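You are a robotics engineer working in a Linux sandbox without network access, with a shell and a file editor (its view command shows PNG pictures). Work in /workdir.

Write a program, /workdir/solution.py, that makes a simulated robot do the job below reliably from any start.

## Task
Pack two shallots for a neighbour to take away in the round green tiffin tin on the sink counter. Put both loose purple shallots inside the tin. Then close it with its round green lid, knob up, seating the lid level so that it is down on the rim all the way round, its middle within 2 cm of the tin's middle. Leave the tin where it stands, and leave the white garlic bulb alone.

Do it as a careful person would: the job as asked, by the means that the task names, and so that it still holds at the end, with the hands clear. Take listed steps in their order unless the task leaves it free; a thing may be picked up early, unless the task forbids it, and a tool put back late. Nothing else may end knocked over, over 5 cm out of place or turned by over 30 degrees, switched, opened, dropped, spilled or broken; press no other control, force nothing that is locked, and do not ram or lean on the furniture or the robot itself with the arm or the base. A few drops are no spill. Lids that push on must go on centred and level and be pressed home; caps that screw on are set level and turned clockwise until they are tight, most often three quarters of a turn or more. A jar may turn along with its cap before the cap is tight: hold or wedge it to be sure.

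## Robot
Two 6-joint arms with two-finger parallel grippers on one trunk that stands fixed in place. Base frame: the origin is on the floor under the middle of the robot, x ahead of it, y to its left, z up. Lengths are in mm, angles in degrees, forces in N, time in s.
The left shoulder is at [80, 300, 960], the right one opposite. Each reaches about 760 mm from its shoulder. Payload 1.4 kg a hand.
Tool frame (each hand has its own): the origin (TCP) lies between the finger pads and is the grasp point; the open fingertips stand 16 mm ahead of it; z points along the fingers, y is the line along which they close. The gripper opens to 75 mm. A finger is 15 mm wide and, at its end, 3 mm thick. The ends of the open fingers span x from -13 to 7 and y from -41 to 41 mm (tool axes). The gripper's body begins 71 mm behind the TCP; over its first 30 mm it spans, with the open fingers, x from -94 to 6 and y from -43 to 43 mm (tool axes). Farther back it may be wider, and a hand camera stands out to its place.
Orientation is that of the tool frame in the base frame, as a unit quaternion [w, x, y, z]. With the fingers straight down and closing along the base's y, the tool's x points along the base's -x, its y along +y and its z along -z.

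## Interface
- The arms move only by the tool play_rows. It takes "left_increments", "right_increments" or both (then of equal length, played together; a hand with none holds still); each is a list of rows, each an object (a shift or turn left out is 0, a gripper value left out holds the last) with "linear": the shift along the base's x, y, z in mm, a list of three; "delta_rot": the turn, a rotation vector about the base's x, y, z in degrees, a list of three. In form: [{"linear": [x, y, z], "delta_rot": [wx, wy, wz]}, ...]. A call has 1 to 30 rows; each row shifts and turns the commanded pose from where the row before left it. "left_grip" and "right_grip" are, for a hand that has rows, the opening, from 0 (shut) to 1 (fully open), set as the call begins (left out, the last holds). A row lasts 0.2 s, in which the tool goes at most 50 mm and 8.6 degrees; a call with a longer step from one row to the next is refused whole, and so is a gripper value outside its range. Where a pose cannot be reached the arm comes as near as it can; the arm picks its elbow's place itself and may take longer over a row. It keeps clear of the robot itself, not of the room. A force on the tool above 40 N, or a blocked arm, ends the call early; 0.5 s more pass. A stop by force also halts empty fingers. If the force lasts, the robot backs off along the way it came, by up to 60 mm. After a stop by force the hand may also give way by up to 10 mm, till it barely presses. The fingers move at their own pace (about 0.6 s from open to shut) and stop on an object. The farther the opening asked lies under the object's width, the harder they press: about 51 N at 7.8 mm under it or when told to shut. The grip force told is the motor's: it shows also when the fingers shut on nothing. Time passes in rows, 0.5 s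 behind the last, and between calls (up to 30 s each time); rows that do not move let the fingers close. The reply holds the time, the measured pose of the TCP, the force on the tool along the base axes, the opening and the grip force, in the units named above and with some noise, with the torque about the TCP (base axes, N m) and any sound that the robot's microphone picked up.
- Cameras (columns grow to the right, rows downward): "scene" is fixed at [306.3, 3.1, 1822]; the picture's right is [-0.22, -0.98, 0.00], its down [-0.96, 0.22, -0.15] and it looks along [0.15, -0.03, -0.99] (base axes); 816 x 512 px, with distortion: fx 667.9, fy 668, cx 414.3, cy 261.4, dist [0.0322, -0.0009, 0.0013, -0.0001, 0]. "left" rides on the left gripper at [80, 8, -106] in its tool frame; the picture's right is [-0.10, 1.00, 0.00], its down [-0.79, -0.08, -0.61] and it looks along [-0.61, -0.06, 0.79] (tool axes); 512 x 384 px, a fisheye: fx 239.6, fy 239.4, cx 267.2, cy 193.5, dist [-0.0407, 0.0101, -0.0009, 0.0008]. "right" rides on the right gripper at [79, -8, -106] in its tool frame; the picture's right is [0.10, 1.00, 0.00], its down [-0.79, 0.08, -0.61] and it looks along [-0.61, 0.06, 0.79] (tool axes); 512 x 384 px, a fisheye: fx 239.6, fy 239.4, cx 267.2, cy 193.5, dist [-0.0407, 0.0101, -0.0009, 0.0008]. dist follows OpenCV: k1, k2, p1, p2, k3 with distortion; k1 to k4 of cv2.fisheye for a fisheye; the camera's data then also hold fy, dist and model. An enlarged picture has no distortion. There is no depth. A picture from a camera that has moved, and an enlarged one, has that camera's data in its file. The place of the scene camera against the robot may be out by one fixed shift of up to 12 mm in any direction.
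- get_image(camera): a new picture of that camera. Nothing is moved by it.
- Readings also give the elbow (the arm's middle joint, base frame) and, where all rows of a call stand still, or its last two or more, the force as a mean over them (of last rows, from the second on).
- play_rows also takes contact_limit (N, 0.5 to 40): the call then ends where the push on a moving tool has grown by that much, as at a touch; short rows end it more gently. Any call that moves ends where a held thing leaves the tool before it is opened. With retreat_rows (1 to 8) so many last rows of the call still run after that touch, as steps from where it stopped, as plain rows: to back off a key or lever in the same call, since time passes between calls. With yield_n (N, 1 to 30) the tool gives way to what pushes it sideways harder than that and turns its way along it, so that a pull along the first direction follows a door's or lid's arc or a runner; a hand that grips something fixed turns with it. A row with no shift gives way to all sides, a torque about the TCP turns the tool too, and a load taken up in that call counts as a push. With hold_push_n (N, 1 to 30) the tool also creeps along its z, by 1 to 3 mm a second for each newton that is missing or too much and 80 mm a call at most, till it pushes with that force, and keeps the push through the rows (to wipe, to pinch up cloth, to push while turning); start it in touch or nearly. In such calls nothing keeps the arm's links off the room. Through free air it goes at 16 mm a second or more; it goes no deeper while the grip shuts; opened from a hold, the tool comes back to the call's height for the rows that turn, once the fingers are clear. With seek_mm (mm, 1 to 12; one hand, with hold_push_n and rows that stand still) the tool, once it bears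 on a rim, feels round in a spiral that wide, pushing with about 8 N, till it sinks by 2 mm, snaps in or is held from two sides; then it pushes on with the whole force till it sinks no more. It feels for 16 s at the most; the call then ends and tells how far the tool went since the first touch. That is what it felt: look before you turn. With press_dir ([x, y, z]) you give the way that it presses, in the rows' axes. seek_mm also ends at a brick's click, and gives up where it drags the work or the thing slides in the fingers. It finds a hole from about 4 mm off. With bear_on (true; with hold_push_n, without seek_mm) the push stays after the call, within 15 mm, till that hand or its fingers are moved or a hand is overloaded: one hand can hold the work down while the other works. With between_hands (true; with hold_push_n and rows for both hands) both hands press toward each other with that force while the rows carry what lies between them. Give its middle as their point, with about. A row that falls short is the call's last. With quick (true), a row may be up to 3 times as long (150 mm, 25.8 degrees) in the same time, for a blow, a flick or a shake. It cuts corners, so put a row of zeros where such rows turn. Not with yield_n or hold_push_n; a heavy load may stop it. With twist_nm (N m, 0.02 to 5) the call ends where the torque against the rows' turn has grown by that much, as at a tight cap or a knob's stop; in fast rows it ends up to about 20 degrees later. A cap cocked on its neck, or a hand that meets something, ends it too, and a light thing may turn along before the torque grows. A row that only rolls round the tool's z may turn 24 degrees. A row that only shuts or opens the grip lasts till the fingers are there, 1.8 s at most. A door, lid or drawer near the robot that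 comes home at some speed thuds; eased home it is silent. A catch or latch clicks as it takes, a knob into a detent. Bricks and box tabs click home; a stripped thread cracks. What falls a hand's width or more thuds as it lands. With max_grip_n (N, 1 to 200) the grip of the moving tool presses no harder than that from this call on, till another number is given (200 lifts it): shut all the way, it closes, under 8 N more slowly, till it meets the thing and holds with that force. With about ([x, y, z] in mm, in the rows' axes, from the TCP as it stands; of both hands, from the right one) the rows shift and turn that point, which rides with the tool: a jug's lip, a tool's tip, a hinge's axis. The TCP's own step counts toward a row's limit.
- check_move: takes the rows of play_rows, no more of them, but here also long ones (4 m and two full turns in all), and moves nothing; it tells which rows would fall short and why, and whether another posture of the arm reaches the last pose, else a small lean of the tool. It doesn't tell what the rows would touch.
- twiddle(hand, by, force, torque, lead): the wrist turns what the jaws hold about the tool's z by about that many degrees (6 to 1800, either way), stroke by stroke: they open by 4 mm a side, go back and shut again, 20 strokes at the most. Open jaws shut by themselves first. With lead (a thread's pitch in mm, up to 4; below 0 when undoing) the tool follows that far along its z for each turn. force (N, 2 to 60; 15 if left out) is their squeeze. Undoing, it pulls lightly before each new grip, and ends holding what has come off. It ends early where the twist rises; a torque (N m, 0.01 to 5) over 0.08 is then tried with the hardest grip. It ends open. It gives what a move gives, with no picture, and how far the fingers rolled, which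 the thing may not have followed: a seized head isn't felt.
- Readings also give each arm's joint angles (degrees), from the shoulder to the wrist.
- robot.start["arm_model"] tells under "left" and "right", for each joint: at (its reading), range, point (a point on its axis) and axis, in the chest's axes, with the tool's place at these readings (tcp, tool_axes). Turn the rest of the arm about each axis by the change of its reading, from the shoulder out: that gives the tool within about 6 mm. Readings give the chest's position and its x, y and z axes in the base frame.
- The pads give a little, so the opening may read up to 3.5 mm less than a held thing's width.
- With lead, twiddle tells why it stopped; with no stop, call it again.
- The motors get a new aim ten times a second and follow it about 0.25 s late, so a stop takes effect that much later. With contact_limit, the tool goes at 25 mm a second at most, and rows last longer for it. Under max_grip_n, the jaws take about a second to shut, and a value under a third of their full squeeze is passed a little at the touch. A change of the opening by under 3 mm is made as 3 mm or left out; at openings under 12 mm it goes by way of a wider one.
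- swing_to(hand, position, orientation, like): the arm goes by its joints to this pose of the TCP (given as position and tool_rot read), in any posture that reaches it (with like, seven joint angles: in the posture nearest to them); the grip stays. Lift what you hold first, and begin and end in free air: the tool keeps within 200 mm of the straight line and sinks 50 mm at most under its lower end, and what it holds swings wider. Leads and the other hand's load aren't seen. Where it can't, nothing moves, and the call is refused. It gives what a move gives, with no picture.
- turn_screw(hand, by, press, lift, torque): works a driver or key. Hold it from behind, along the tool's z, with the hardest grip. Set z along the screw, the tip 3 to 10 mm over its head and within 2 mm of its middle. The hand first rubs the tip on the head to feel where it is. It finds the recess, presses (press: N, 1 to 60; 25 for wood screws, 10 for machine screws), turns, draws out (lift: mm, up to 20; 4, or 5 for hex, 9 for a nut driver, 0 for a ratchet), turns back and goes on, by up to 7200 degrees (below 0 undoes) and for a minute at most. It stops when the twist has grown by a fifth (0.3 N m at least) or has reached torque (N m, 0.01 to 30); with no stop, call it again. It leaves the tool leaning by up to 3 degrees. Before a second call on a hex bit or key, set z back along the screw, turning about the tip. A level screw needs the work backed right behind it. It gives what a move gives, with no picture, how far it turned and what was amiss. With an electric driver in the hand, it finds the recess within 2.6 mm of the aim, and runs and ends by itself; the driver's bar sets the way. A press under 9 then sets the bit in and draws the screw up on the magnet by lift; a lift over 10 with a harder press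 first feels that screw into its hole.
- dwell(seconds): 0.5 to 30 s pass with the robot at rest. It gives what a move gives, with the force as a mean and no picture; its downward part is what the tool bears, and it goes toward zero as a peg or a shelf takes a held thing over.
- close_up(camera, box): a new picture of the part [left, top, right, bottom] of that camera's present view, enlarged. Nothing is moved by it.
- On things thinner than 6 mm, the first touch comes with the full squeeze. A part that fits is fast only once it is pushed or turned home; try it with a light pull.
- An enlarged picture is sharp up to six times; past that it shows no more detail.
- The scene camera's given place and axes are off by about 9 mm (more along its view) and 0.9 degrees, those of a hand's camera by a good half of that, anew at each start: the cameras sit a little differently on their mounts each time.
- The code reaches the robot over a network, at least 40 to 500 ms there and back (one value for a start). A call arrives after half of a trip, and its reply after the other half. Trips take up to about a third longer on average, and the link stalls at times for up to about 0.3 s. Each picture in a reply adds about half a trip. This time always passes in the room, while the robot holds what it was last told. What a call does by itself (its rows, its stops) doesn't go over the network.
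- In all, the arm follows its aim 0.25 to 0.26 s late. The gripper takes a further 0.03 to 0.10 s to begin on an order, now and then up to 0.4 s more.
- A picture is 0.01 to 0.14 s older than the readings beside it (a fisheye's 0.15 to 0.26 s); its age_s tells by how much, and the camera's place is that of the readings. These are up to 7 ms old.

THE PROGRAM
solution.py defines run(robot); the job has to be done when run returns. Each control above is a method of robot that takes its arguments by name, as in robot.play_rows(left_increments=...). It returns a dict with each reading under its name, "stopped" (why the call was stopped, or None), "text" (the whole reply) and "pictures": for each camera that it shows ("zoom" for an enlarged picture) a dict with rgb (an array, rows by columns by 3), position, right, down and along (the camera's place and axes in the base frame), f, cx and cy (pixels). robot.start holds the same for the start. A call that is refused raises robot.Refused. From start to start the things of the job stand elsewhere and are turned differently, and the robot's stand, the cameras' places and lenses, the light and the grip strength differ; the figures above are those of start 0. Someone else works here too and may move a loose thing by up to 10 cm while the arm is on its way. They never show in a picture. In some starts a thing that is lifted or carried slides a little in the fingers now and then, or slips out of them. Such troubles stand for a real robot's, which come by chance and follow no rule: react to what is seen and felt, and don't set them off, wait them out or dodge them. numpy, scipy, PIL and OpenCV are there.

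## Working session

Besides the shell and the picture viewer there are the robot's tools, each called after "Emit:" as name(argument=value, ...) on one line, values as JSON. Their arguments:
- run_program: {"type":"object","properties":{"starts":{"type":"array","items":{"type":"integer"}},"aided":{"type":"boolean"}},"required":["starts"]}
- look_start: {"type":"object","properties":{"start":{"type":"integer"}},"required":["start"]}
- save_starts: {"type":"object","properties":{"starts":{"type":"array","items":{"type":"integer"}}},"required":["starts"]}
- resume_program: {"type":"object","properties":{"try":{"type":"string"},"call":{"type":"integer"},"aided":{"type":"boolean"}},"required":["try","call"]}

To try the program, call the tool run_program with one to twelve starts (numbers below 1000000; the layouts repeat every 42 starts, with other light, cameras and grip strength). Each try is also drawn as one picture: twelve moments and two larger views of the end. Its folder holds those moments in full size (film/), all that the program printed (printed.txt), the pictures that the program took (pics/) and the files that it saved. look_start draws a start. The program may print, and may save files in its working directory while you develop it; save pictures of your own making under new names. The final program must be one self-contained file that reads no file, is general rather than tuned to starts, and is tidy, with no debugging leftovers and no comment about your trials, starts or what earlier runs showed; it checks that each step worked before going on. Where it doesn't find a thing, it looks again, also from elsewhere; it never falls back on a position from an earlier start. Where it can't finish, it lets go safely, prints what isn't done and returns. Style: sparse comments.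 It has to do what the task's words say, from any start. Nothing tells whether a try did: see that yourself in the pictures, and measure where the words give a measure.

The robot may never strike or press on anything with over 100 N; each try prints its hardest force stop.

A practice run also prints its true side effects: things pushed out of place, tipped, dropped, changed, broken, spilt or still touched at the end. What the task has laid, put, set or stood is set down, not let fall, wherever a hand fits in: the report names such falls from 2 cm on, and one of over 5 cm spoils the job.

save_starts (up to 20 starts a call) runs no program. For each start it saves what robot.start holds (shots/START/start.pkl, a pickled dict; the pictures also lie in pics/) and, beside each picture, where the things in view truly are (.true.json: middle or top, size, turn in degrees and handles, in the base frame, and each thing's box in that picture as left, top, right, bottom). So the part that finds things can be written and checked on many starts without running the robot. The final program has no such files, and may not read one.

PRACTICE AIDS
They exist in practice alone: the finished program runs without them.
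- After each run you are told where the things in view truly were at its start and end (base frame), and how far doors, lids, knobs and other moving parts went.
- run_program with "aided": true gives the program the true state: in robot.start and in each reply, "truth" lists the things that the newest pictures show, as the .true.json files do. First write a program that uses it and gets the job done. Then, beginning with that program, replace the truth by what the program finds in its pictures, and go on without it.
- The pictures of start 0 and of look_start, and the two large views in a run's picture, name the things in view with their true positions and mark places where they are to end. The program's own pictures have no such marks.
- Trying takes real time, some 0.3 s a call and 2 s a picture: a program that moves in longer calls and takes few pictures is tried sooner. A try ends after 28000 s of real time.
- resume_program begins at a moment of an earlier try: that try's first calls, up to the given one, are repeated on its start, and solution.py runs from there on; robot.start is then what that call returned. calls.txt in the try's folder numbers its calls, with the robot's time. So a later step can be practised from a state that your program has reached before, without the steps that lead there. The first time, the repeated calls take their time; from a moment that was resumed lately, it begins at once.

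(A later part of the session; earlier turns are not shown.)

View /tmp/m0.png

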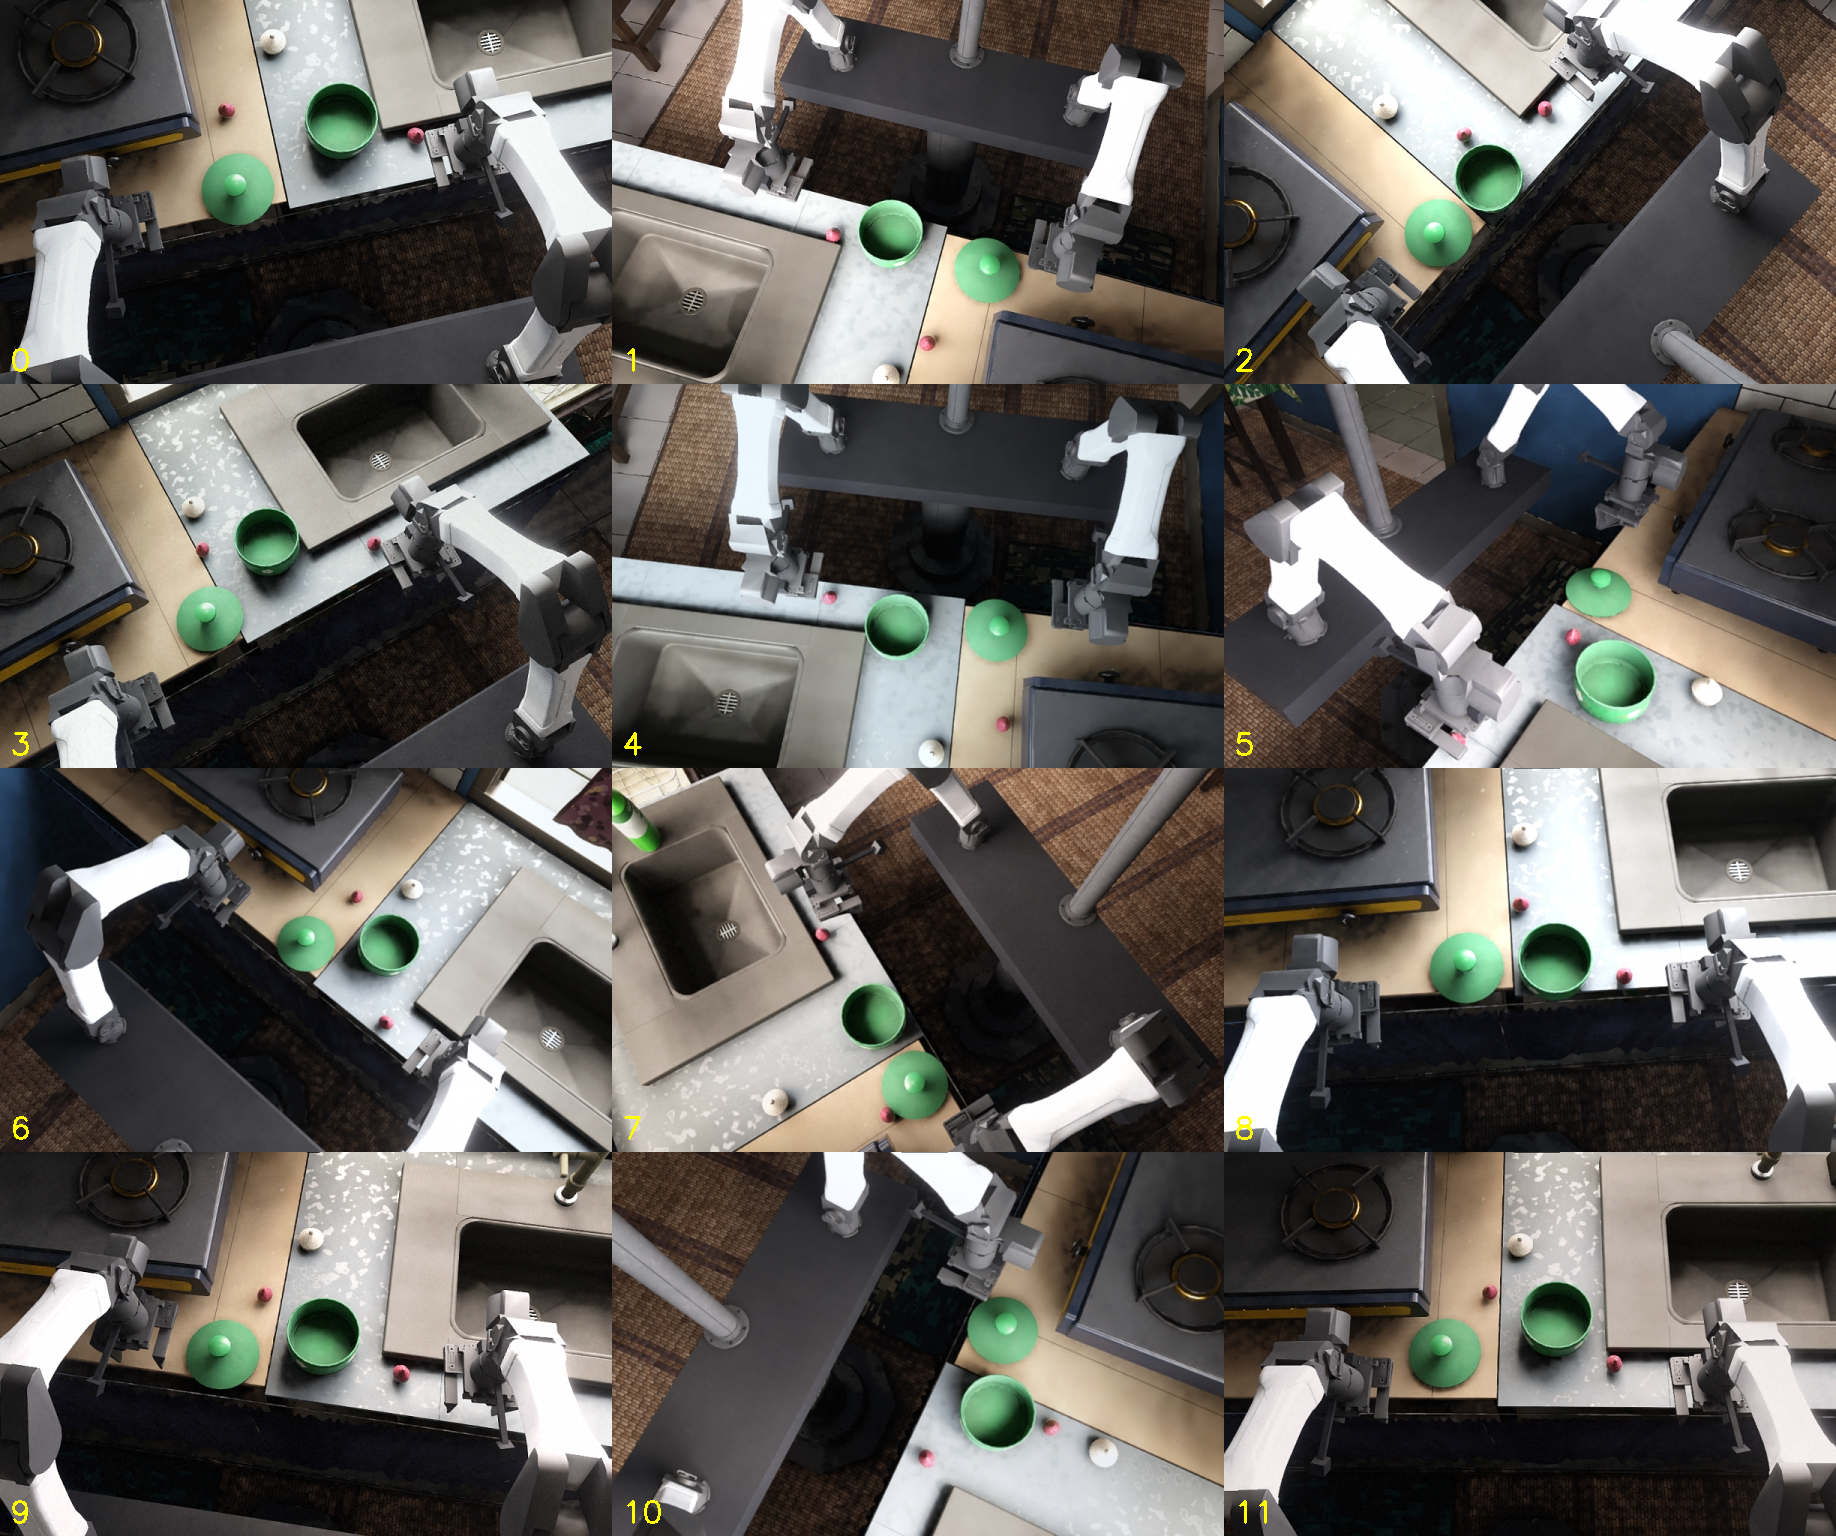

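View /tmp/m1.png

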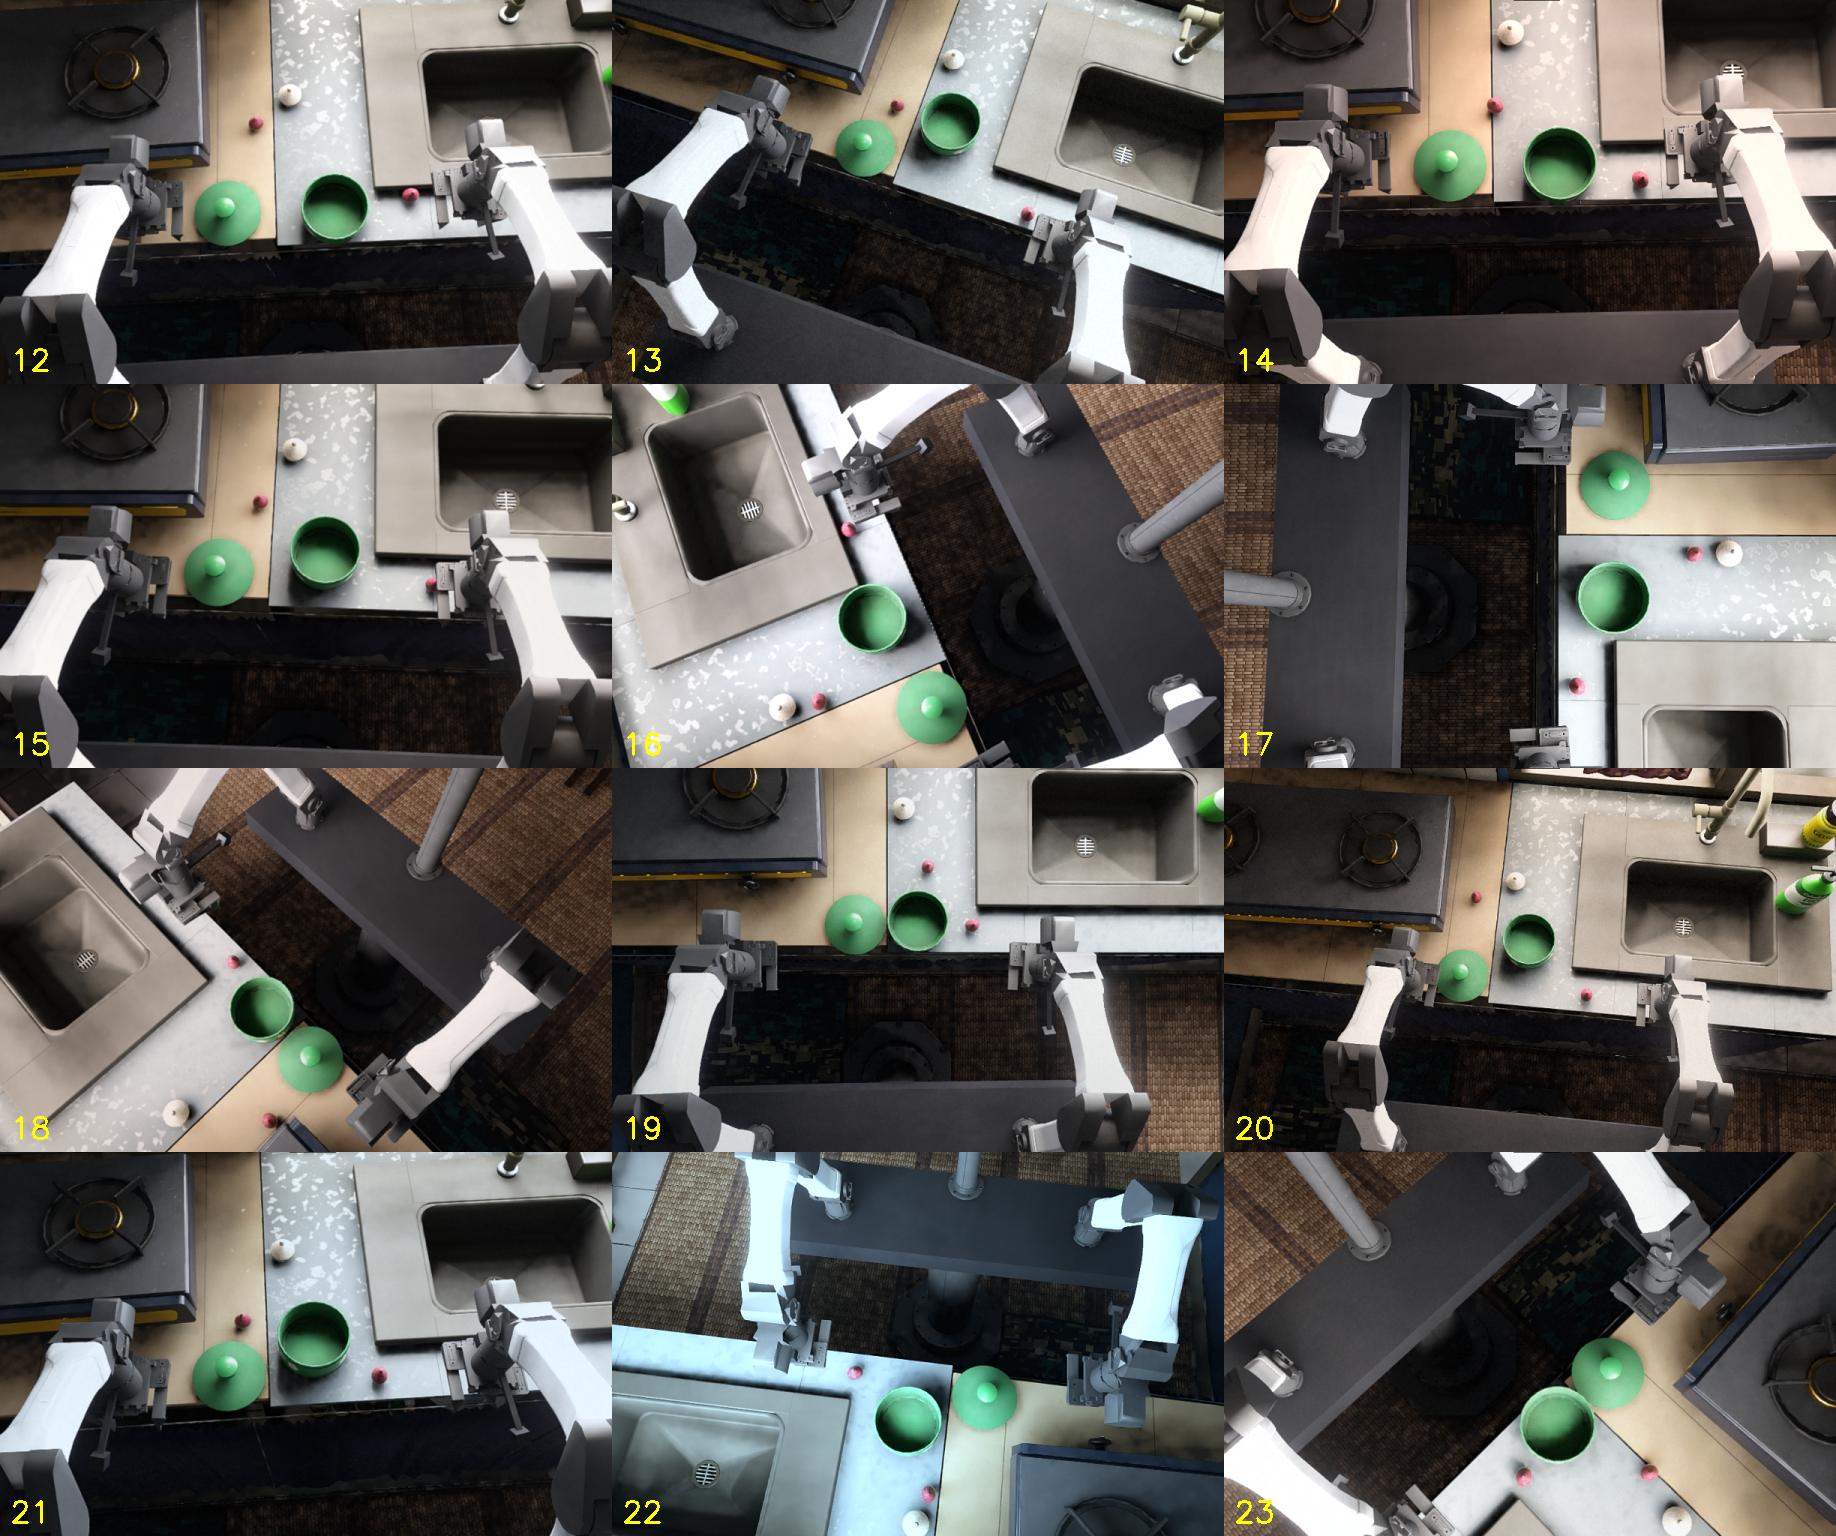

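```bash
cd /workdir; python3 - <<'E'
import cv2,numpy as np,pickle,json
rows=[]
for i in [5,0,4,10,47]:
    im=pickle.load(open(f'/workdir/shots/{i}/start.pkl','rb'))['pictures']['scene']['rgb']
    t=json.load(open(f'shots/{i}/pics/000_scene.true.json'))['things']
    r=[]
    for n in ['tiffin tin','tiffin lid','shallot']:
        b=[x for x in t if x['name']==n][0]['box']
        cx,cy=(b[0]+b[2])/2,(b[1]+b[3])/2; h=65 if n!='shallot' else 25
        M=np.array([[150/h,0,150-cx*150/h],[0,150/h,150-cy*150/h]])
        r.append(cv2.warpAffine(im,M,(300,300),flags=cv2.INTER_CUBIC))
    rows.append(np.vstack(r))
cv2.imwrite('/tmp/c.png',np.hstack(rows)[...,::-1])
for i in range(60):
    p=pickle.load(open(f'/workdir/shots/{i}/start.pkl','rb'))['pictures']['scene']
    print(i,p['position'].round(),p['f'],end='; ')
E
```

```text
0 [ 306.    3. 1822.] 667.9; 1 [ 744.   91. 1778.] 589.7; 2 [ 301.   32. 1824.] 632.4; 3 [ 240.   51. 1800.] 632.0; 4 [ 685.   -4. 1800.] 575.8; 5 [ 727. -531. 1594.] 616.2; 6 [ 260. -125. 1802.] 568.7; 7 [ 523.  201. 1792.] 574.8; 8 [ 236.   13. 1803.] 688.3; 9 [ 150.  -44. 1790.] 685.3; 10 [ 442. -107. 1830.] 688.3; 11 [ 230.    2. 1802.] 688.3; 12 [ 220.    4. 1802.] 618.7; 13 [ 302.  -77. 1816.] 560.9; 14 [ 2.600e+02 -1.000e+00  1.822e+03] 688.3; 15 [ 236.  -29. 1805.] 657.4; 16 [ 486.  125. 1828.] 641.5; 17 [ 434.  -49. 1839.] 670.8; 18 [ 575.  222. 1784.] 574.8; 19 [ 422.  -10. 1840.] 560.4; 20 [ 224.  -21. 2160.] 688.3; 21 [ 131.   22. 1774.] 688.3; 22 [ 715.  -11. 1797.] 600.3; 23 [ 539.  -88. 1827.] 688.3; 24 [ 325.  -33. 1823.] 514.0; 25 [ 390.  193. 1809.] 688.3; 26 [ 766.  -34. 1780.] 613.5; 27 [ 360.  166. 1812.] 532.1; 28 [ 423.  202. 1806.] 688.3; 29 [ 313.  164. 1803.] 688.3; 30 [ 259.  180. 1792.] 579.0; 31 [ 275.  137. 1799.] 569.4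; 32 [ 284. -250. 1780.] 613.8; 33 [ 215.    6. 1808.] 688.3; 34 [ 212.  -40. 1812.] 608.7; 35 [ 472.  288. 1778.] 688.3; 36 [ 347.  215. 1800.] 688.3; 37 [ 395.  145. 1820.] 611.0; 38 [ 209.  114. 1789.] 688.3; 39 [ 336. -138. 1812.] 558.8; 40 [ 526. -244. 1794.] 688.3; 41 [ 223. -170. 1786.] 631.5; 42 [ 226.    5. 1802.] 683.1; 43 [ 201. -164. 1774.] 592.4; 44 [ 267.  -66. 1818.] 675.1; 45 [ 520. -254. 1803.] 641.8; 46 [ 317. -112. 1815.] 470.3; 47 [ 913. -520. 1457.] 619.9; 48 [ 354.  106. 1820.] 688.3; 49 [ 551.  -43. 1816.] 688.3; 50 [ 550.   -5. 1829.] 645.3; 51 [  63. -105. 2126.] 688.3; 52 [ 371.  198. 1813.] 688.3; 53 [ 360. -122. 1817.] 588.6; 54 [ 468.  212. 1798.] 630.5; 55 [ 605. -217. 1802.] 632.1; 56 [ 611.  -69. 1788.] 688.3; 57 [ 481.   60. 1829.] 519.7; 58 [ 495.  251. 1794.] 634.9; 59 [ 285.   35. 1813.] 666.1; 
```

View /tmp/c.png

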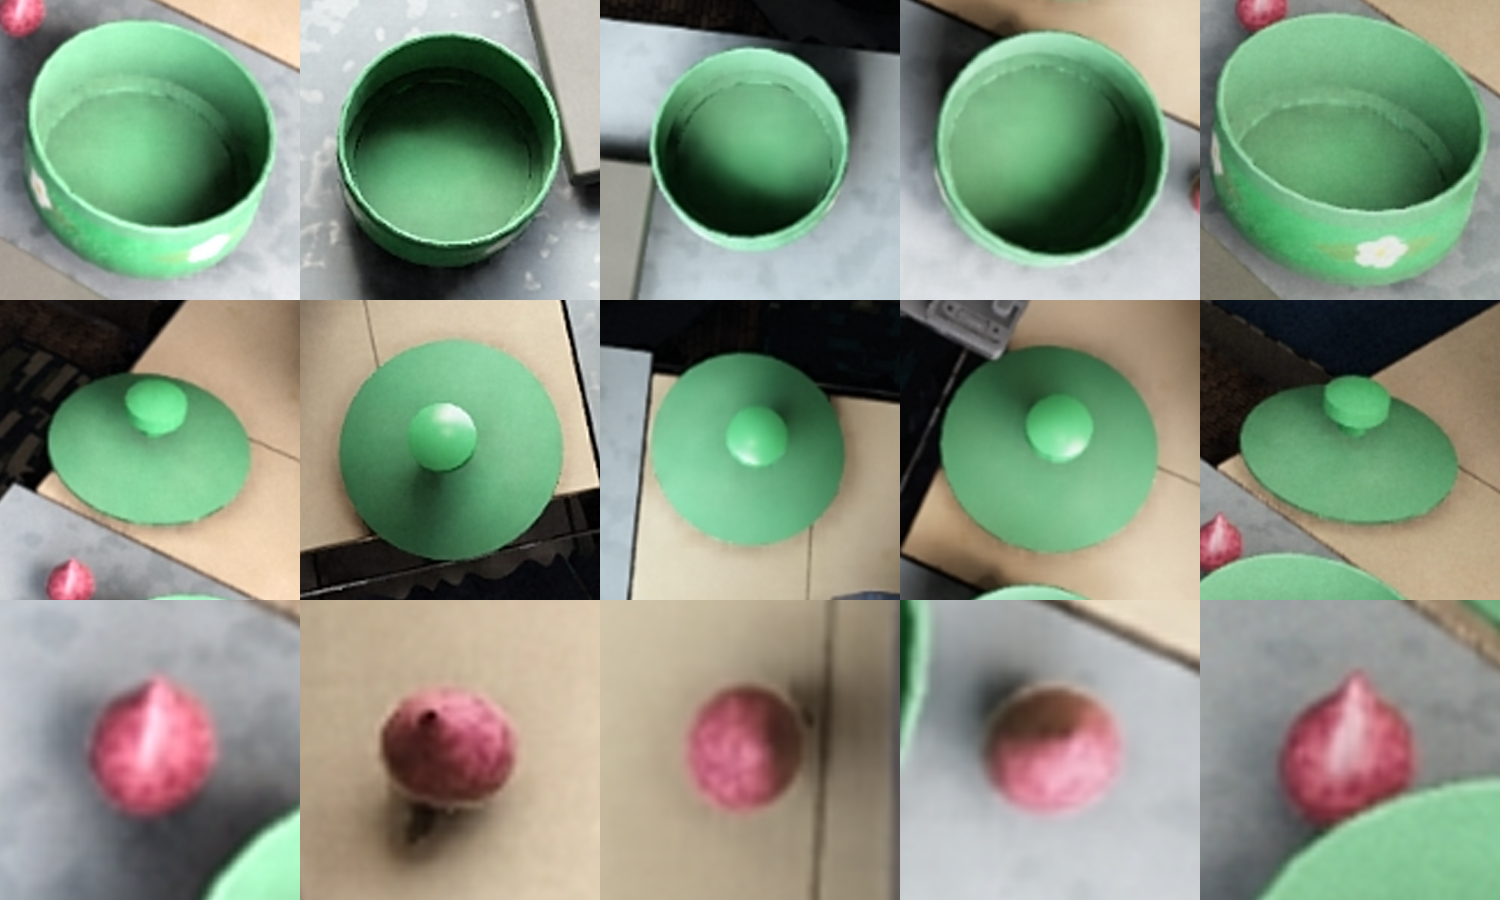

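```bash
mkdir -p /workdir/dev; cd /workdir/dev; cat > kin.py <<'E'
import numpy as np, cv2, pickle, time
from scipy.spatial.transform import Rotation as Rot
def rotv(v): return Rot.from_rotvec(np.radians(v)).as_matrix()
def quat2R(q): return Rot.from_quat([q[1],q[2],q[3],q[0]]).as_matrix()
DOWN=np.diag([-1.,1,-1])
def tool_R(az,tilt,roll=0):
    return rotv([0,0,az])@rotv([0,-tilt,0])@DOWN@rotv([0,0,roll])
class Kin:
    def __init__(s,start,hand):
        m=start['arm_model'][hand]; s.m=m
        s.o=np.array(start['chest position'])
        s.pt=np.array(m['point'])+s.o; s.ax=np.array(m['axis']); s.at=np.array(m['at'])
        s.tcp=np.array(m['tcp'])+s.o; s.R=np.array(m['tool_axes']).T
        u,_,v=np.linalg.svd(s.R); s.R=u@v
        s.rng=np.array(m['range'])
    def fk(s,q,pts=False):
        R=np.eye(3);t=np.zeros(3);P=[];A=[]
        for p,a,d in zip(s.pt,s.ax,np.array(q)-s.at):
            P.append(R@p+t);A.append(R@a)
            if not a.any(): continue
            r=rotv(a/np.linalg.norm(a)*d)
            t=t+R@(p-r@p);R=R@r
        if pts: return R@s.tcp+t,R@s.R,np.array(P),np.array(A)
        return R@s.tcp+t,R@s.R
E
python3 - <<'E'
from kin import *
for st in (0,6):
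  s=pickle.load(open(f'../shots/{st}/start.pkl','rb'))
  for h in('left','right'):
    k=Kin(s,h)
    p,R,P,A=k.fk([0,0,0,90,0,90,0],True)
    print(h,p.round(1),R.round(3).tolist());print(P.round(1).tolist());print(A.round(3).tolist())
E
```

```text
left [ 565.2  300.2 1240.1] [[-0.0, 0.0, 1.0], [-0.0, 1.0, -0.0], [-1.0, -0.0, -0.0]]
[[59.9, 300.2, 919.2], [79.9, 300.2, 960.1], [79.9, 300.2, 960.1], [79.9, 300.2, 1224.1], [324.9, 300.2, 1284.1], [398.8, 300.2, 1323.6], [434.2, 300.3, 1284.0]]
[[0.0, 0.0, -1.0], [-0.0, 1.0, 0.0], [0.0, 0.0, 0.0], [-0.0, 1.0, -0.0], [-0.0, 1.0, -0.0], [0.0, 0.0, 1.0], [-1.0, 0.0, 0.0]]
right [ 565.2 -299.8 1240. ] [[0.0, 0.0, 1.0], [0.0, 1.0, -0.0], [-1.0, 0.0, 0.0]]
[[59.9, -299.8, 919.2], [79.9, -299.8, 960.1], [79.9, -299.8, 960.1], [79.9, -299.8, 1224.1], [325.0, -299.8, 1284.1], [398.9, -299.8, 1323.6], [434.3, -299.8, 1284.0]]
[[0.0, 0.0, 1.0], [0.0, 1.0, 0.0], [0.0, 0.0, 0.0], [0.0, 1.0, 0.0], [0.0, 1.0, 0.0], [0.0, -0.0, -1.0], [1.0, -0.0, 0.0]]
left [ 565.3  300.  1240. ] [[0.0, -0.0, 1.0], [0.0, 1.0, 0.0], [-1.0, 0.0, 0.0]]
[[60.0, 300.0, 919.1], [80.0, 300.0, 960.0], [80.0, 300.0, 960.0], [80.0, 300.0, 1223.9], [325.0, 300.0, 1284.0], [399.0, 300.0, 1323.5], [434.3, 300.0, 1284.0]]
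[[0.0, 0.0, -1.0], [-0.0, 1.0, 0.0], [0.0, 0.0, 0.0], [-0.0, 1.0, 0.0], [-0.0, 1.0, 0.0], [-0.0, -0.0, 1.0], [-1.0, -0.0, -0.0]]
right [ 565.3 -300.  1240. ] [[-0.0, 0.0, 1.0], [0.0, 1.0, -0.0], [-1.0, 0.0, -0.0]]
[[60.0, -300.0, 919.1], [80.0, -300.0, 960.0], [80.0, -300.0, 960.0], [80.0, -299.9, 1224.0], [325.1, -300.0, 1284.0], [399.0, -300.0, 1323.4], [434.4, -300.1, 1284.0]]
[[0.0, 0.0, 1.0], [0.0, 1.0, 0.0], [0.0, 0.0, 0.0], [0.0, 1.0, 0.0], [0.0, 1.0, 0.0], [-0.0, 0.0, -1.0], [1.0, -0.0, -0.0]]
```

```bash
cd /workdir/dev; cat >> kin.py <<'E'
L1,L2,L3=264.,np.hypot(245,60),74.
BEND=np.degrees(np.arctan2(60,245))
def ik(hand,p,R):
    """returns joints (q1,q2,q4,q5,q6,q7) in left-arm sense, slack of reach, points"""
    sg=1 if hand=='left' else -1
    base=np.array([60,300*sg,960.])
    p6=p-166.3*R[:,2]-44*R[:,0]
    d=p6-base; az=np.arctan2(d[1],d[0]); er=np.array([np.cos(az),np.sin(az),0]); et=np.array([-er[1],er[0],0]); ez=np.array([0,0,1.])
    z=R[:,2]; yaw=np.arcsin(np.clip(z@et,-1,1)); pitch=np.arctan2(-z[2],z@er)
    u=np.cos(pitch)*er-np.sin(pitch)*ez; n=np.sin(pitch)*er+np.cos(pitch)*ez
    y0=np.cross(z,-n)
    roll=np.arctan2(R[:,0]@y0,R[:,0]@-n)
    p5=p6-L3*u; sh=base+20*er
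    r,h=(p5-sh)@er,(p5-sh)[2]; D=np.hypot(r,h); slack=L1+L2-D
    a=np.arccos(np.clip((L1*L1+D*D-L2*L2)/(2*L1*D),-1,1)); e1=np.arctan2(h,r)+a
    el=sh+L1*(np.cos(e1)*er+np.sin(e1)*ez)
    e2=np.arctan2((p5-el)[2],(p5-el)@er)
    q2=90-np.degrees(e1); fore=BEND-np.degrees(e2); q4=fore-q2+90
    q4=180-q4
    q5=np.degrees(pitch)-fore
    return np.array([-sg*np.degrees(az),q2,q4,q5,np.degrees(yaw),np.degrees(roll)]),slack,(sh,el,p5,p6)
E
python3 - <<'E'
from kin import *
import json
s=pickle.load(open(f'../shots/0/start.pkl','rb'))
for h in ('left','right'):
  k=Kin(s,h)
  for q in ([10,30,0,100,50,100,20],[-20,50,0,60,20,70,-50]):
    p,R=k.fk(q);print(h,q,ik(h,p,R)[0].round(1))
def mint(h,p):
    sg=1 if h=='left' else -1
    az=np.degrees(np.arctan2(p[1]-300*sg,p[0]-60))
    for t in range(0,90,1):
        if ik(h,np.array(p,float),tool_R(az,t))[1]>8: return t
    return 99
for i in range(42):
    t=json.load(open(f'../shots/{i}/pics/000_scene.true.json'))['things']
    o=[]
    for x in sorted(t,key=lambda x:x['name']):
        c=x['centre'][:2] if 'centre' in x else None
        if x['name']=='shallot': zs=[878]
        elif x['name']=='tiffin lid': zs=[908]
        elif x['name']=='tiffin tin': zs=[885,968]
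        else: continue
        for z in zs: o.append(f"{x['name'][-3:]} {mint('left',c+[z]):2d}/{mint('right',c+[z]):2d}")
    print(i,' | '.join(o))
E
```

```text
left [10, 30, 0, 100, 50, 100, 20] [ 10.  30.  80.  50.  10. -20.]
left [-20, 50, 0, 60, 20, 70, -50] [-20.  50. 120.  20. -20.  50.]
right [10, 30, 0, 100, 50, 100, 20] [ 10.  30.  80.  50. -10.  20.]
right [-20, 50, 0, 60, 20, 70, -50] [-20.   49.9 119.9  20.   20.  -50. ]
0 lot 35/57 | lot 60/ 0 | lid  5/32 | tin 45/19 | tin 51/27
1 lot 44/65 | lot 44/ 4 | lid  2/44 | tin 21/10 | tin 29/19
2 lot 30/22 | lot 38/ 0 | lid  0/34 | tin  7/ 7 | tin 16/16
3 lot 54/69 | lot 69/ 3 | lid 21/45 | tin 54/39 | tin 60/45
4 lot 41/99 | lot 49/ 0 | lid  3/38 | tin 30/13 | tin 38/22
5 lot 24/13 | lot 69/ 0 | lid  7/31 | tin 53/31 | tin 59/38
6 lot 41/57 | lot 36/ 0 | lid  7/31 | tin 44/30 | tin 51/38
7 lot 17/56 | lot 60/ 0 | lid  4/40 | tin 20/16 | tin 28/24
8 lot 48/47 | lot 45/ 0 | lid 16/40 | tin 31/17 | tin 38/25
9 lot 21/44 | lot 36/ 0 | lid  0/34 | tin 20/14 | tin 28/22
10 lot 29/48 | lot 13/ 0 | lid  0/46 | tin 11/26 | tin 19/34
11 lot 39/59 | lot 40/ 3 | lid  9/49 | tin 39/30 | tin 46/38
12 lot 35/60 | lot 45/ 0 | lid  0/36 | tin 14/ 0 | tin 23/ 9
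13 lot 37/65 | lot 57/ 0 | lid 12/48 | tin 47/44 | tin 53/50
14 lot 22/37 | lot 37/ 0 | lid  0/33 | tin 15/ 0 | tin 23/ 8
15 lot 35/57 | lot 54/ 0 | lid  1/43 | tin 28/19 | tin 35/27
16 lot 50/62 | lot 63/ 0 | lid  3/38 | tin 31/18 | tin 39/26
17 lot 61/99 | lot 45/ 3 | lid 21/71 | tin 33/32 | tin 40/39
18 lot 30/71 | lot 31/ 0 | lid  3/38 | tin 17/17 | tin 25/25
19 lot 63/45 | lot 51/ 9 | lid 18/39 | tin 32/20 | tin 40/28
20 lot 44/99 | lot 31/ 0 | lid  0/47 | tin 32/38 | tin 39/45
21 lot 26/51 | lot 32/ 0 | lid  3/38 | tin 28/23 | tin 35/31
22 lot 59/58 | lot 42/ 0 | lid  7/31 | tin 38/24 | tin 45/32
23 lot 45/58 | lot 35/ 8 | lid  3/38 | tin 17/17 | tin 25/25
24 lot 39/67 | lot 44/ 0 | lid  0/31 | tin 19/ 8 | tin 27/16
25 lot 49/54 | lot 38/ 0 | lid  7/31 | tin 23/10 | tin 31/19
26 lot 50/64 | lot 64/ 0 | lid 15/49 | tin 36/18 | tin 43/26
27 lot 44/59 | lot 67/ 0 | lid  0/43 | tin 17/11 | tin 25/19
28 lot 46/44 | lot 46/21 | lid  1/41 | tin 18/20 | tin 26/28
29 lot 33/62 | lot 23/ 0 | lid  0/31 | tin  7/ 7 | tin 16/16
30 lot 42/36 | lot 39/ 0 | lid  0/29 | tin 14/ 0 | tin 22/10
31 lot 30/48 | lot 53/ 0 | lid  3/38 | tin 46/39 | tin 52/46
32 lot 28/61 | lot 37/ 0 | lid  0/31 | tin 22/ 8 | tin 30/17
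33 lot 22/41 | lot 42/15 | lid  0/29 | tin 11/ 2 | tin 20/11
34 lot 12/52 | lot 33/ 0 | lid  0/39 | tin  4/13 | tin 13/22
35 lot 56/47 | lot 44/ 0 | lid  7/31 | tin 35/19 | tin 43/27
36 lot 55/79 | lot 53/ 9 | lid 22/59 | tin 50/37 | tin 56/44
37 lot 39/80 | lot 56/ 0 | lid  6/44 | tin 32/26 | tin 39/33
38 lot 26/55 | lot 29/11 | lid  0/47 | tin 10/23 | tin 19/31
39 lot 43/57 | lot 46/ 0 | lid 11/55 | tin 26/25 | tin 34/33
40 lot 47/84 | lot 30/ 0 | lid 24/51 | tin 35/23 | tin 42/31
41 lot 30/51 | lot 24/ 0 | lid  2/39 | tin 39/29 | tin 46/37
```

```bash
cd /workdir/dev; cat > base.py <<'E'
class Arm:
    def __init__(s,robot,hand):
        s.r=robot;s.h=hand;s.last=robot.start
        s.cp,s.cR=s.p.copy(),s.R.copy()
    @property
    def p(s): return np.array(s.last[s.h+'_position'],float)
    @property
    def R(s): return quat2R(s.last[s.h+'_tool_rot'])
    def go(s,p=None,R=None,grip=None,step=35,rstep=7,hold=2,**kw):
        p=s.cp if p is None else np.array(p,float); R=s.cR if R is None else R
        d=p-s.cp; w=np.degrees(Rot.from_matrix(R@s.cR.T).as_rotvec())
        n=int(max(1,np.ceil(np.linalg.norm(d)/step),np.ceil(np.linalg.norm(w)/rstep)))
        rows=[{'linear':(d/n).tolist(),'delta_rot':(w/n).tolist()}]*n+[{'linear':[0,0,0]}]*hold
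        while rows:
            a={s.h+'_increments':rows[:30]}; rows=rows[30:]
            if grip is not None: a[s.h+'_grip']=grip
            s.last=s.r.play_rows(**a,**kw)
        s.cp,s.cR=p,R
        e=np.degrees(Rot.from_matrix(s.R@R.T).as_rotvec())
        print(s.h,'t',s.last['t'],'cmd',p.round(1),'err',(s.p-p).round(1),e.round(1),'F',s.last[s.h+'_wrist_force'],'w',s.last[s.h+'_grip_width'],s.last[s.h+'_grip_force'],s.last['stopped'])
        return s.last
def proj(pic,P):
    P=np.atleast_2d(P)-pic['position']
    c=np.stack([P@pic['right'],P@pic['down'],P@pic['along']],1)
    return np.stack([pic['cx']+pic['f']*c[:,0]/c[:,2],pic['cy']+pic['f']*c[:,1]/c[:,2]],1)
LOG=[]
def keep(name,rep):
    LOG.append((name,rep)); pickle.dump(LOG,open('log.pkl','wb'))
def things(rep,name): return [t for t in rep['truth'] if t['name']==name]
E
cat > e1.py <<'E'
def run(robot):
    print([a for a in dir(robot) if not a.startswith('_')])
    L,R=Arm(robot,'left'),Arm(robot,'right')
    sc=robot.start['pictures']['scene']
    lid=things(robot.start,'tiffin lid')[0]['centre']
    def zoom(name,P,h=130):
        u,v=proj(sc,np.array(P,float))[0]
        keep(name,robot.close_up(camera='scene',box=[int(u-h*1.3),int(v-h),int(u+h*1.3),int(v+h)]))
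    r=R.go([400,-300,1100]); print(r['text']); print(list(r.keys()),list(r['pictures'].keys()))
    R.go([600,-100,1150],tool_R(20,90)); zoom('top',[500,-130,1150],150)
    R.go(None,tool_R(20,90,90)); zoom('side',[500,-130,1150],150)
    R.go(None,None,grip=0,hold=5); keep('closed',robot.get_image(camera='right'))
    R.go(None,tool_R(20,90,0)); zoom('topclosed',[500,-130,1150],150)
    R.go([400,-300,1100],DOWN,grip=1)
    L.go([400,300,1020])
    Rl=tool_R(-25,20)
    L.go([lid[0],lid[1],1000],Rl); keep('l1',robot.get_image(camera='left'))
    L.go([lid[0],lid[1],950],Rl); keep('l2',robot.get_image(camera='left'))
    L.go([lid[0],lid[1],912],Rl,step=10,contact_limit=15); keep('l3',robot.get_image(camera='left'))
    L.go(grip=0,hold=6); keep('l4',robot.get_image(camera='left'))
    L.go([lid[0],lid[1],1050]); keep('l5',robot.get_image(camera='left'))
    print(LOG[-1][1]['truth'])
    L.go([550,100,1150],tool_R(-25,105)); zoom('lidside',[560,90,1150],100)
    print(LOG[-1][1]['truth'])
    R.go([520,-130,1130],tool_R(60,60)); keep('r1',robot.get_image(camera='right'))
    L.go([lid[0],lid[1],1050],Rl)
    L.go([lid[0],lid[1],930],Rl)
    L.go([lid[0],lid[1],900],Rl,step=5,contact_limit=8)
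    L.go(grip=1,hold=5)
    L.go([lid[0],lid[1],1050],Rl)
E
cat kin.py base.py e1.py > ../solution.py
```

```text
(no output)
```

Emit:
run_program(starts=[0], aided=true)

```text
start 0: the program ran to its end; ended at 54 s after 30 calls; force stops 0; side effects: none; picture: runs/004_start0/film.png
truly, at the start (base frame, mm): shallot middle [634.0, 95.0, 880.0], turned 75.0 degrees; tiffin top [561.0, -110.0, 864.0], turned 62.0 degrees; shallot middle [508.0, -247.0, 881.0], turned 38.0 degrees; tiffin lid middle [482.0, 104.0, 888.0], turned -179.0 degrees; tiffin tin middle [561.0, -110.0, 890.0], turned 62.0 degrees; right stove knob middle [564.0, 303.0, 932.0], turned to -0.0 degrees (shut 0.0, open 160.0)
truly, at the end (base frame, mm): shallot middle [634.0, 95.0, 880.0], turned 75.0 degrees; tiffin top [561.0, -110.0, 864.0], turned 62.0 degrees; shallot middle [508.0, -247.0, 881.0], turned 38.0 degrees; tiffin lid middle [479.0, 107.0, 888.0], turned -180.0 degrees; tiffin tin middle [561.0, -110.0, 890.0], turned 62.0 degrees; right stove knob middle [564.0, 303.0, 932.0], turned to -0.0 degrees (shut 0.0, open 160.0); garlic bulb middle [750.0, -20.0, 884.0], turned -90.0 degrees
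truly, parts that move: right stove knob turns from 0 (shut) to 160 (open) degrees: -0 at the start, -0 to -0 on the way, -0 at the end
, 136.0, 57.0], 'yaw': -180.0, 'tilt': 1, 'foot_top_z': [991.0, 1050.0]}, {'name': 'tiffin tin', 'centre': [561.0, -110.0, 890.0], 'size': [132.0, 126.0, 60.0], 'yaw': 62.0, 'tilt': 0, 'foot_top_z': [860.0, 920.0]}, {'name': 'right stove knob', 'centre': [564.0, 303.0, 932.0], 'handles': [[561.0, 303.0, 932.0]], 'moves': 'turns', 'axis': [1.0, 0.03, 0.0], 'pivot': [580.0, 304.0, 932.0], 'now': -0.0, 'shut_open': [0.0, 160.0]}, {'name': 'garlic bulb', 'centre': [750.0, -20.0, 884.0], 'size': [50.0, 50.0, 48.0], 'yaw': -90.0, 'tilt': 0, 'foot_top_z': [860.0, 908.0]}]
left t 38.3 cmd [ 550.  100. 1150.] err [ -1.3   0.  -17. ] [0.8 1.3 0.1] F [-0.5, 0.1, 0.5] w 38.8 50.8 None
[{'name': 'shallot', 'centre': [634.0, 95.0, 880.0], 'size': [34.0, 30.0, 40.0], 'yaw': 75.0, 'tilt': 0, 'foot_top_z': [860.0, 900.0]}, {'name': 'tiffin', 'top': [561.0, -110.0, 864.0], 'size': [88.0, 88.0], 'yaw': 62.0}, {'name': 'shallot', 'centre': [508.0, -247.0, 881.0], 'size': [35.0, 31.0, 41.0], 'yaw': 38.0, 'tilt': 0, 'foot_top_z': [860.0, 901.0]}, {'name': 'tiffin lid', 'centre': [563.0, 92.0, 1126.0], 'size': [136.0, 136.0, 57.0], 'yaw': -130.0, 'tilt': 83, 'foot_top_z': [1033.0, 1219.0]}, {'name': 'tiffin tin', 'centre': [561.0, -110.0, 890.0], 'size': [132.0, 126.0, 60.0], 'yaw': 62.0, 'tilt': 0, 'foot_top_z': [860.0, 920.0]}, {'name': 'right stove knob', 'centre': [564.0, 303.0, 932.0], 'handles': [[561.0, 303.0, 932.0]], 'moves': 'turns', 'axis': [1.0, 0.03, 0.0], 'pivot': [580.0, 304.0, 932.0], 'now': -0.0, 'shut_open': [0.0, 160.0]}, {'name': 'garlic bulb', 'centre': [750.0, -20.0, 884.0], 'size': [50.0, 50.0, 48.0], 'yaw': -90.0, 'tilt': 0, 'foot_top_z':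 [860.0, 908.0]}]
right t 42.1 cmd [ 520. -130. 1130.] err [ -1.6  -3.4 -87.1] [ 0.1 -0.3 -0.7] F [0.6, -0.4, 1.3] w 75.0 0.0 None
left t 46.0 cmd [ 482.  104. 1050.] err [  0.1   0.2 -10.4] [-0.5 -0.8 -0. ] F [-5.1, 2.9, -4.1] w 38.8 50.9 None
left t 47.9 cmd [482. 104. 930.] err [ -3.3   0.4 -18.9] [ 0.4  0.9 -0.1] F [5.7, -3.0, 0.3] w 38.8 51.6 None
left t 49.9 cmd [482. 104. 900.] err [-3.1  1.5  3.9] [-0.1  0.2 -0. ] F [-4.3, 1.7, -0.5] w 38.8 51.0 stopped in row 6 (left hand): the force on the tool changed by as much as was asked; the commanded pose now lies on the row's line, as far along as the tool got
left t 52.4 cmd [482. 104. 900.] err [-3.1  1.7  4.1] [-0.1  0.2 -0. ] F [0.0, -1.1, 0.5] w 74.8 0.0 None
left t 54.1 cmd [ 482.  104. 1050.] err [ 1.6 -1.  -8.4] [-0.8 -1.4 -0.2] F [1.6, 0.3, 0.8] w 74.8 0.1 None
```

```bash
cd /workdir/runs/004_start0; ls . pics film; cut -c1-260 printed.txt; cat calls.txt | cut -c1-150 | head -8
```

```text
.:
calls.txt
film
film.png
log.pkl
pics
printed.txt
solution.py

film:
00_0s.png
01_6s.png
02_12s.png
03_12s.png
04_21s.png
05_27s.png
06_32s.png
07_38s.png
08_46s.png
09_46s.png
10_52s.png
11_54s.png

pics:
000_left.json
000_left.png
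000_right.json
000_right.png
000_scene.json
000_scene.png
004_zoom.json
004_zoom.png
006_zoom.json
006_zoom.png
009_right.json
009_right.png
011_zoom.json
011_zoom.png
016_left.json
016_left.png
019_left.json
019_left.png
021_left.json
021_left.png
024_left.json
024_left.png
026_left.json
026_left.png
029_zoom.json
029_zoom.png
031_right.json
031_right.png
['Refused', 'start']
right t 1.8 cmd [ 400. -300. 1100.] err [  6.3  -3.3 -89.8] [-0.1 -2.3  0. ] F [1.8, -1.2, -0.8] w 75.0 0.0 None
t: 1.8
left_position: [398.0, 302.7, 885.9]
left_tool_rot: [0.003, -0.001, 1.0, 0.002]
left_wrist_force: [-0.2, -0.3, 0.4]
left_moment: [-0.03, 0.01, 0.01]
left_grip_width: 75.0
left_grip_force: 0.0
left_joint angles: [-0.3, 26.6, 0.0, 93.2, 59.9, 90.2, -0.3]
left_elbow: [197.9, 301.0, 1196.1]
right_position: [406.3, -303.3, 1010.2]
right_tool_rot: [0.023, 0.0, 1.0, -0.004]
right_wrist_force: [1.8, -1.2, -0.8]
right_moment: [0.07, -0.19, 0.0]
right_grip_width: 75.0
right_grip_force: 0.0
right_joint angles: [-0.3, 25.3, 0.0, 66.2, 85.8, 90.4, -0.3]
right_elbow: [193.0, -301.1, 1199.1]
right hand out of reach, approached as far as the arm can: row 5 (row 5: joint 4 at its end (1 is at the shoulder); short by 28.0 mm and 0.0 degrees)
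right joints allow a turn about the tool's z of: [120.0, -120.0]
chest position: [-0.1, 0.2, 960.1]
chest axes: [[1.0, 0.0, 0.0], [0.0, 1.0, 0.0], [0.0, 0.0, 1.0]]
['stopped', 'text', 't', 'left_position', 'left_tool_rot', 'left_wrist_force', 'left_moment', 'left_grip_width', 'left_grip_force', 'left_joint angles', 'left_elbow', 'right_position', 'right_tool_rot', 'right_wrist_force', 'right_moment', 'right_grip_width', 
right t 5.8 cmd [ 600. -100. 1150.] err [ -2.   -2.8 -85.5] [ 0.4 -0.3  0. ] F [-1.3, -1.1, 0.7] w 75.0 0.1 None
right t 9.8 cmd [ 600. -100. 1150.] err [ -1.5  -0.4 -83.4] [-0.  -0.8 -0.5] F [0.5, 0.9, 1.5] w 75.0 0.1 None
right t 12.3 cmd [ 600. -100. 1150.] err [ -2.3  -0.1 -84.1] [ 0.1 -0.7 -0.1] F [-0.5, 0.1, 1.4] w 0.0 35.1 None
right t 16.3 cmd [ 600. -100. 1150.] err [ -0.9  -1.7 -99.6] [0.2 0.9 0. ] F [-1.2, -0.8, -2.5] w 0.0 35.2 None
right t 20.5 cmd [ 400. -300. 1100.] err [  5.2   1.6 -91.3] [ 0.3 -2.3 -0.1] F [-6.3, 1.9, -2.9] w 75.0 0.1 None
left t 22.2 cmd [ 400.  300. 1020.] err [-1.8  1.6 -9.2] [ 0.  -0.5 -0. ] F [1.6, 0.0, 0.6] w 75.0 0.1 None
left t 24.7 cmd [ 482.  104. 1000.] err [-2.   0.2 -6.9] [-0.6 -0.3  0.3] F [-0.4, 0.5, 1.3] w 75.0 0.1 None
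left t 26.6 cmd [482. 104. 950.] err [ -1.7   0.3 -15.6] [-0.1  0.7  0.2] F [6.2, -2.5, 1.3] w 75.0 0.1 None
left t 29.5 cmd [482. 104. 912.] err [ -0.7  -0.4 -11.1] [-0.4  0.1  0.2] F [3.1, -0.7, 0.7] w 75.0 0.0 None
left t 32.1 cmd [482. 104. 912.] err [ 0.  -0.4 -8.8] [-0.4 -0.3  0.1] F [-1.4, 0.9, -0.3] w 38.8 50.8 None
left t 34.3 cmd [ 482.  104. 1050.] err [  2.9  -1.5 -13.6] [-0.5 -0.8  0.1] F [-0.4, -0.1, -1.3] w 38.8 50.8 None
[{'name': 'shallot', 'centre': [634.0, 95.0, 880.0], 'size': [34.0, 30.0, 40.0], 'yaw': 75.0, 'tilt': 0, 'foot_top_z': [860.0, 900.0]}, {'name': 'tiffin', 'top': [561.0, -110.0, 864.0], 'size': [88.0, 88.0], 'yaw': 62.0}, {'name': 'shallot', 'centre': [508.0, 
left t 38.3 cmd [ 550.  100. 1150.] err [ -1.3   0.  -17. ] [0.8 1.3 0.1] F [-0.5, 0.1, 0.5] w 38.8 50.8 None
[{'name': 'shallot', 'centre': [634.0, 95.0, 880.0], 'size': [34.0, 30.0, 40.0], 'yaw': 75.0, 'tilt': 0, 'foot_top_z': [860.0, 900.0]}, {'name': 'tiffin', 'top': [561.0, -110.0, 864.0], 'size': [88.0, 88.0], 'yaw': 62.0}, {'name': 'shallot', 'centre': [508.0, 
right t 42.1 cmd [ 520. -130. 1130.] err [ -1.6  -3.4 -87.1] [ 0.1 -0.3 -0.7] F [0.6, -0.4, 1.3] w 75.0 0.0 None
left t 46.0 cmd [ 482.  104. 1050.] err [  0.1   0.2 -10.4] [-0.5 -0.8 -0. ] F [-5.1, 2.9, -4.1] w 38.8 50.9 None
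left t 47.9 cmd [482. 104. 930.] err [ -3.3   0.4 -18.9] [ 0.4  0.9 -0.1] F [5.7, -3.0, 0.3] w 38.8 51.6 None
left t 49.9 cmd [482. 104. 900.] err [-3.1  1.5  3.9] [-0.1  0.2 -0. ] F [-4.3, 1.7, -0.5] w 38.8 51.0 stopped in row 6 (left hand): the force on the tool changed by as much as was asked; the commanded pose now lies on the row's line, as far along as the tool 
left t 52.4 cmd [482. 104. 900.] err [-3.1  1.7  4.1] [-0.1  0.2 -0. ] F [0.0, -1.1, 0.5] w 74.8 0.0 None
left t 54.1 cmd [ 482.  104. 1050.] err [ 1.6 -1.  -8.4] [-0.8 -1.4 -0.2] F [1.6, 0.3, 0.8] w 74.8 0.1 None
1 1.8 s play_rows
2 5.8 s play_rows
3 6.0 s close_up
4 9.8 s play_rows
5 9.9 s close_up
6 12.3 s play_rows
7 12.5 s get_image
8 16.3 s play_rows
```

```bash
cd /workdir/runs/004_start0/pics; python3 - <<'E'
import cv2,numpy as np
def m(fs,out,cols,size=None):
    ims=[cv2.imread(f) for f in fs]
    print([i.shape for i in ims])
    if size: ims=[cv2.resize(i,size) for i in ims]
    while len(ims)%cols: ims.append(ims[0]*0)
    cv2.imwrite(out,np.vstack([np.hstack(ims[r:r+cols]) for r in range(0,len(ims),cols)]))
m(['004_zoom.png','006_zoom.png','011_zoom.png','029_zoom.png'],'/tmp/a.png',2,(780,600))
m(['009_right.png','016_left.png','019_left.png','021_left.png','026_left.png','031_right.png'],'/tmp/b.png',3)
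E
cat 029_zoom.json
```

```text
[(510, 816, 3), (510, 816, 3), (510, 816, 3), (510, 816, 3)]
[(384, 512, 3), (384, 512, 3), (384, 512, 3), (384, 512, 3), (384, 512, 3), (384, 512, 3)]
{"position": [306.3, 3.1, 1822.0], "right": [-0.2201, -0.9755, 0.0], "down": [-0.9641, 0.2176, -0.1521], "along": [0.1484, -0.0335, -0.9884], "f": 1707.1, "cx": 752.0, "cy": 556.9, "age_s": 0.111}
```

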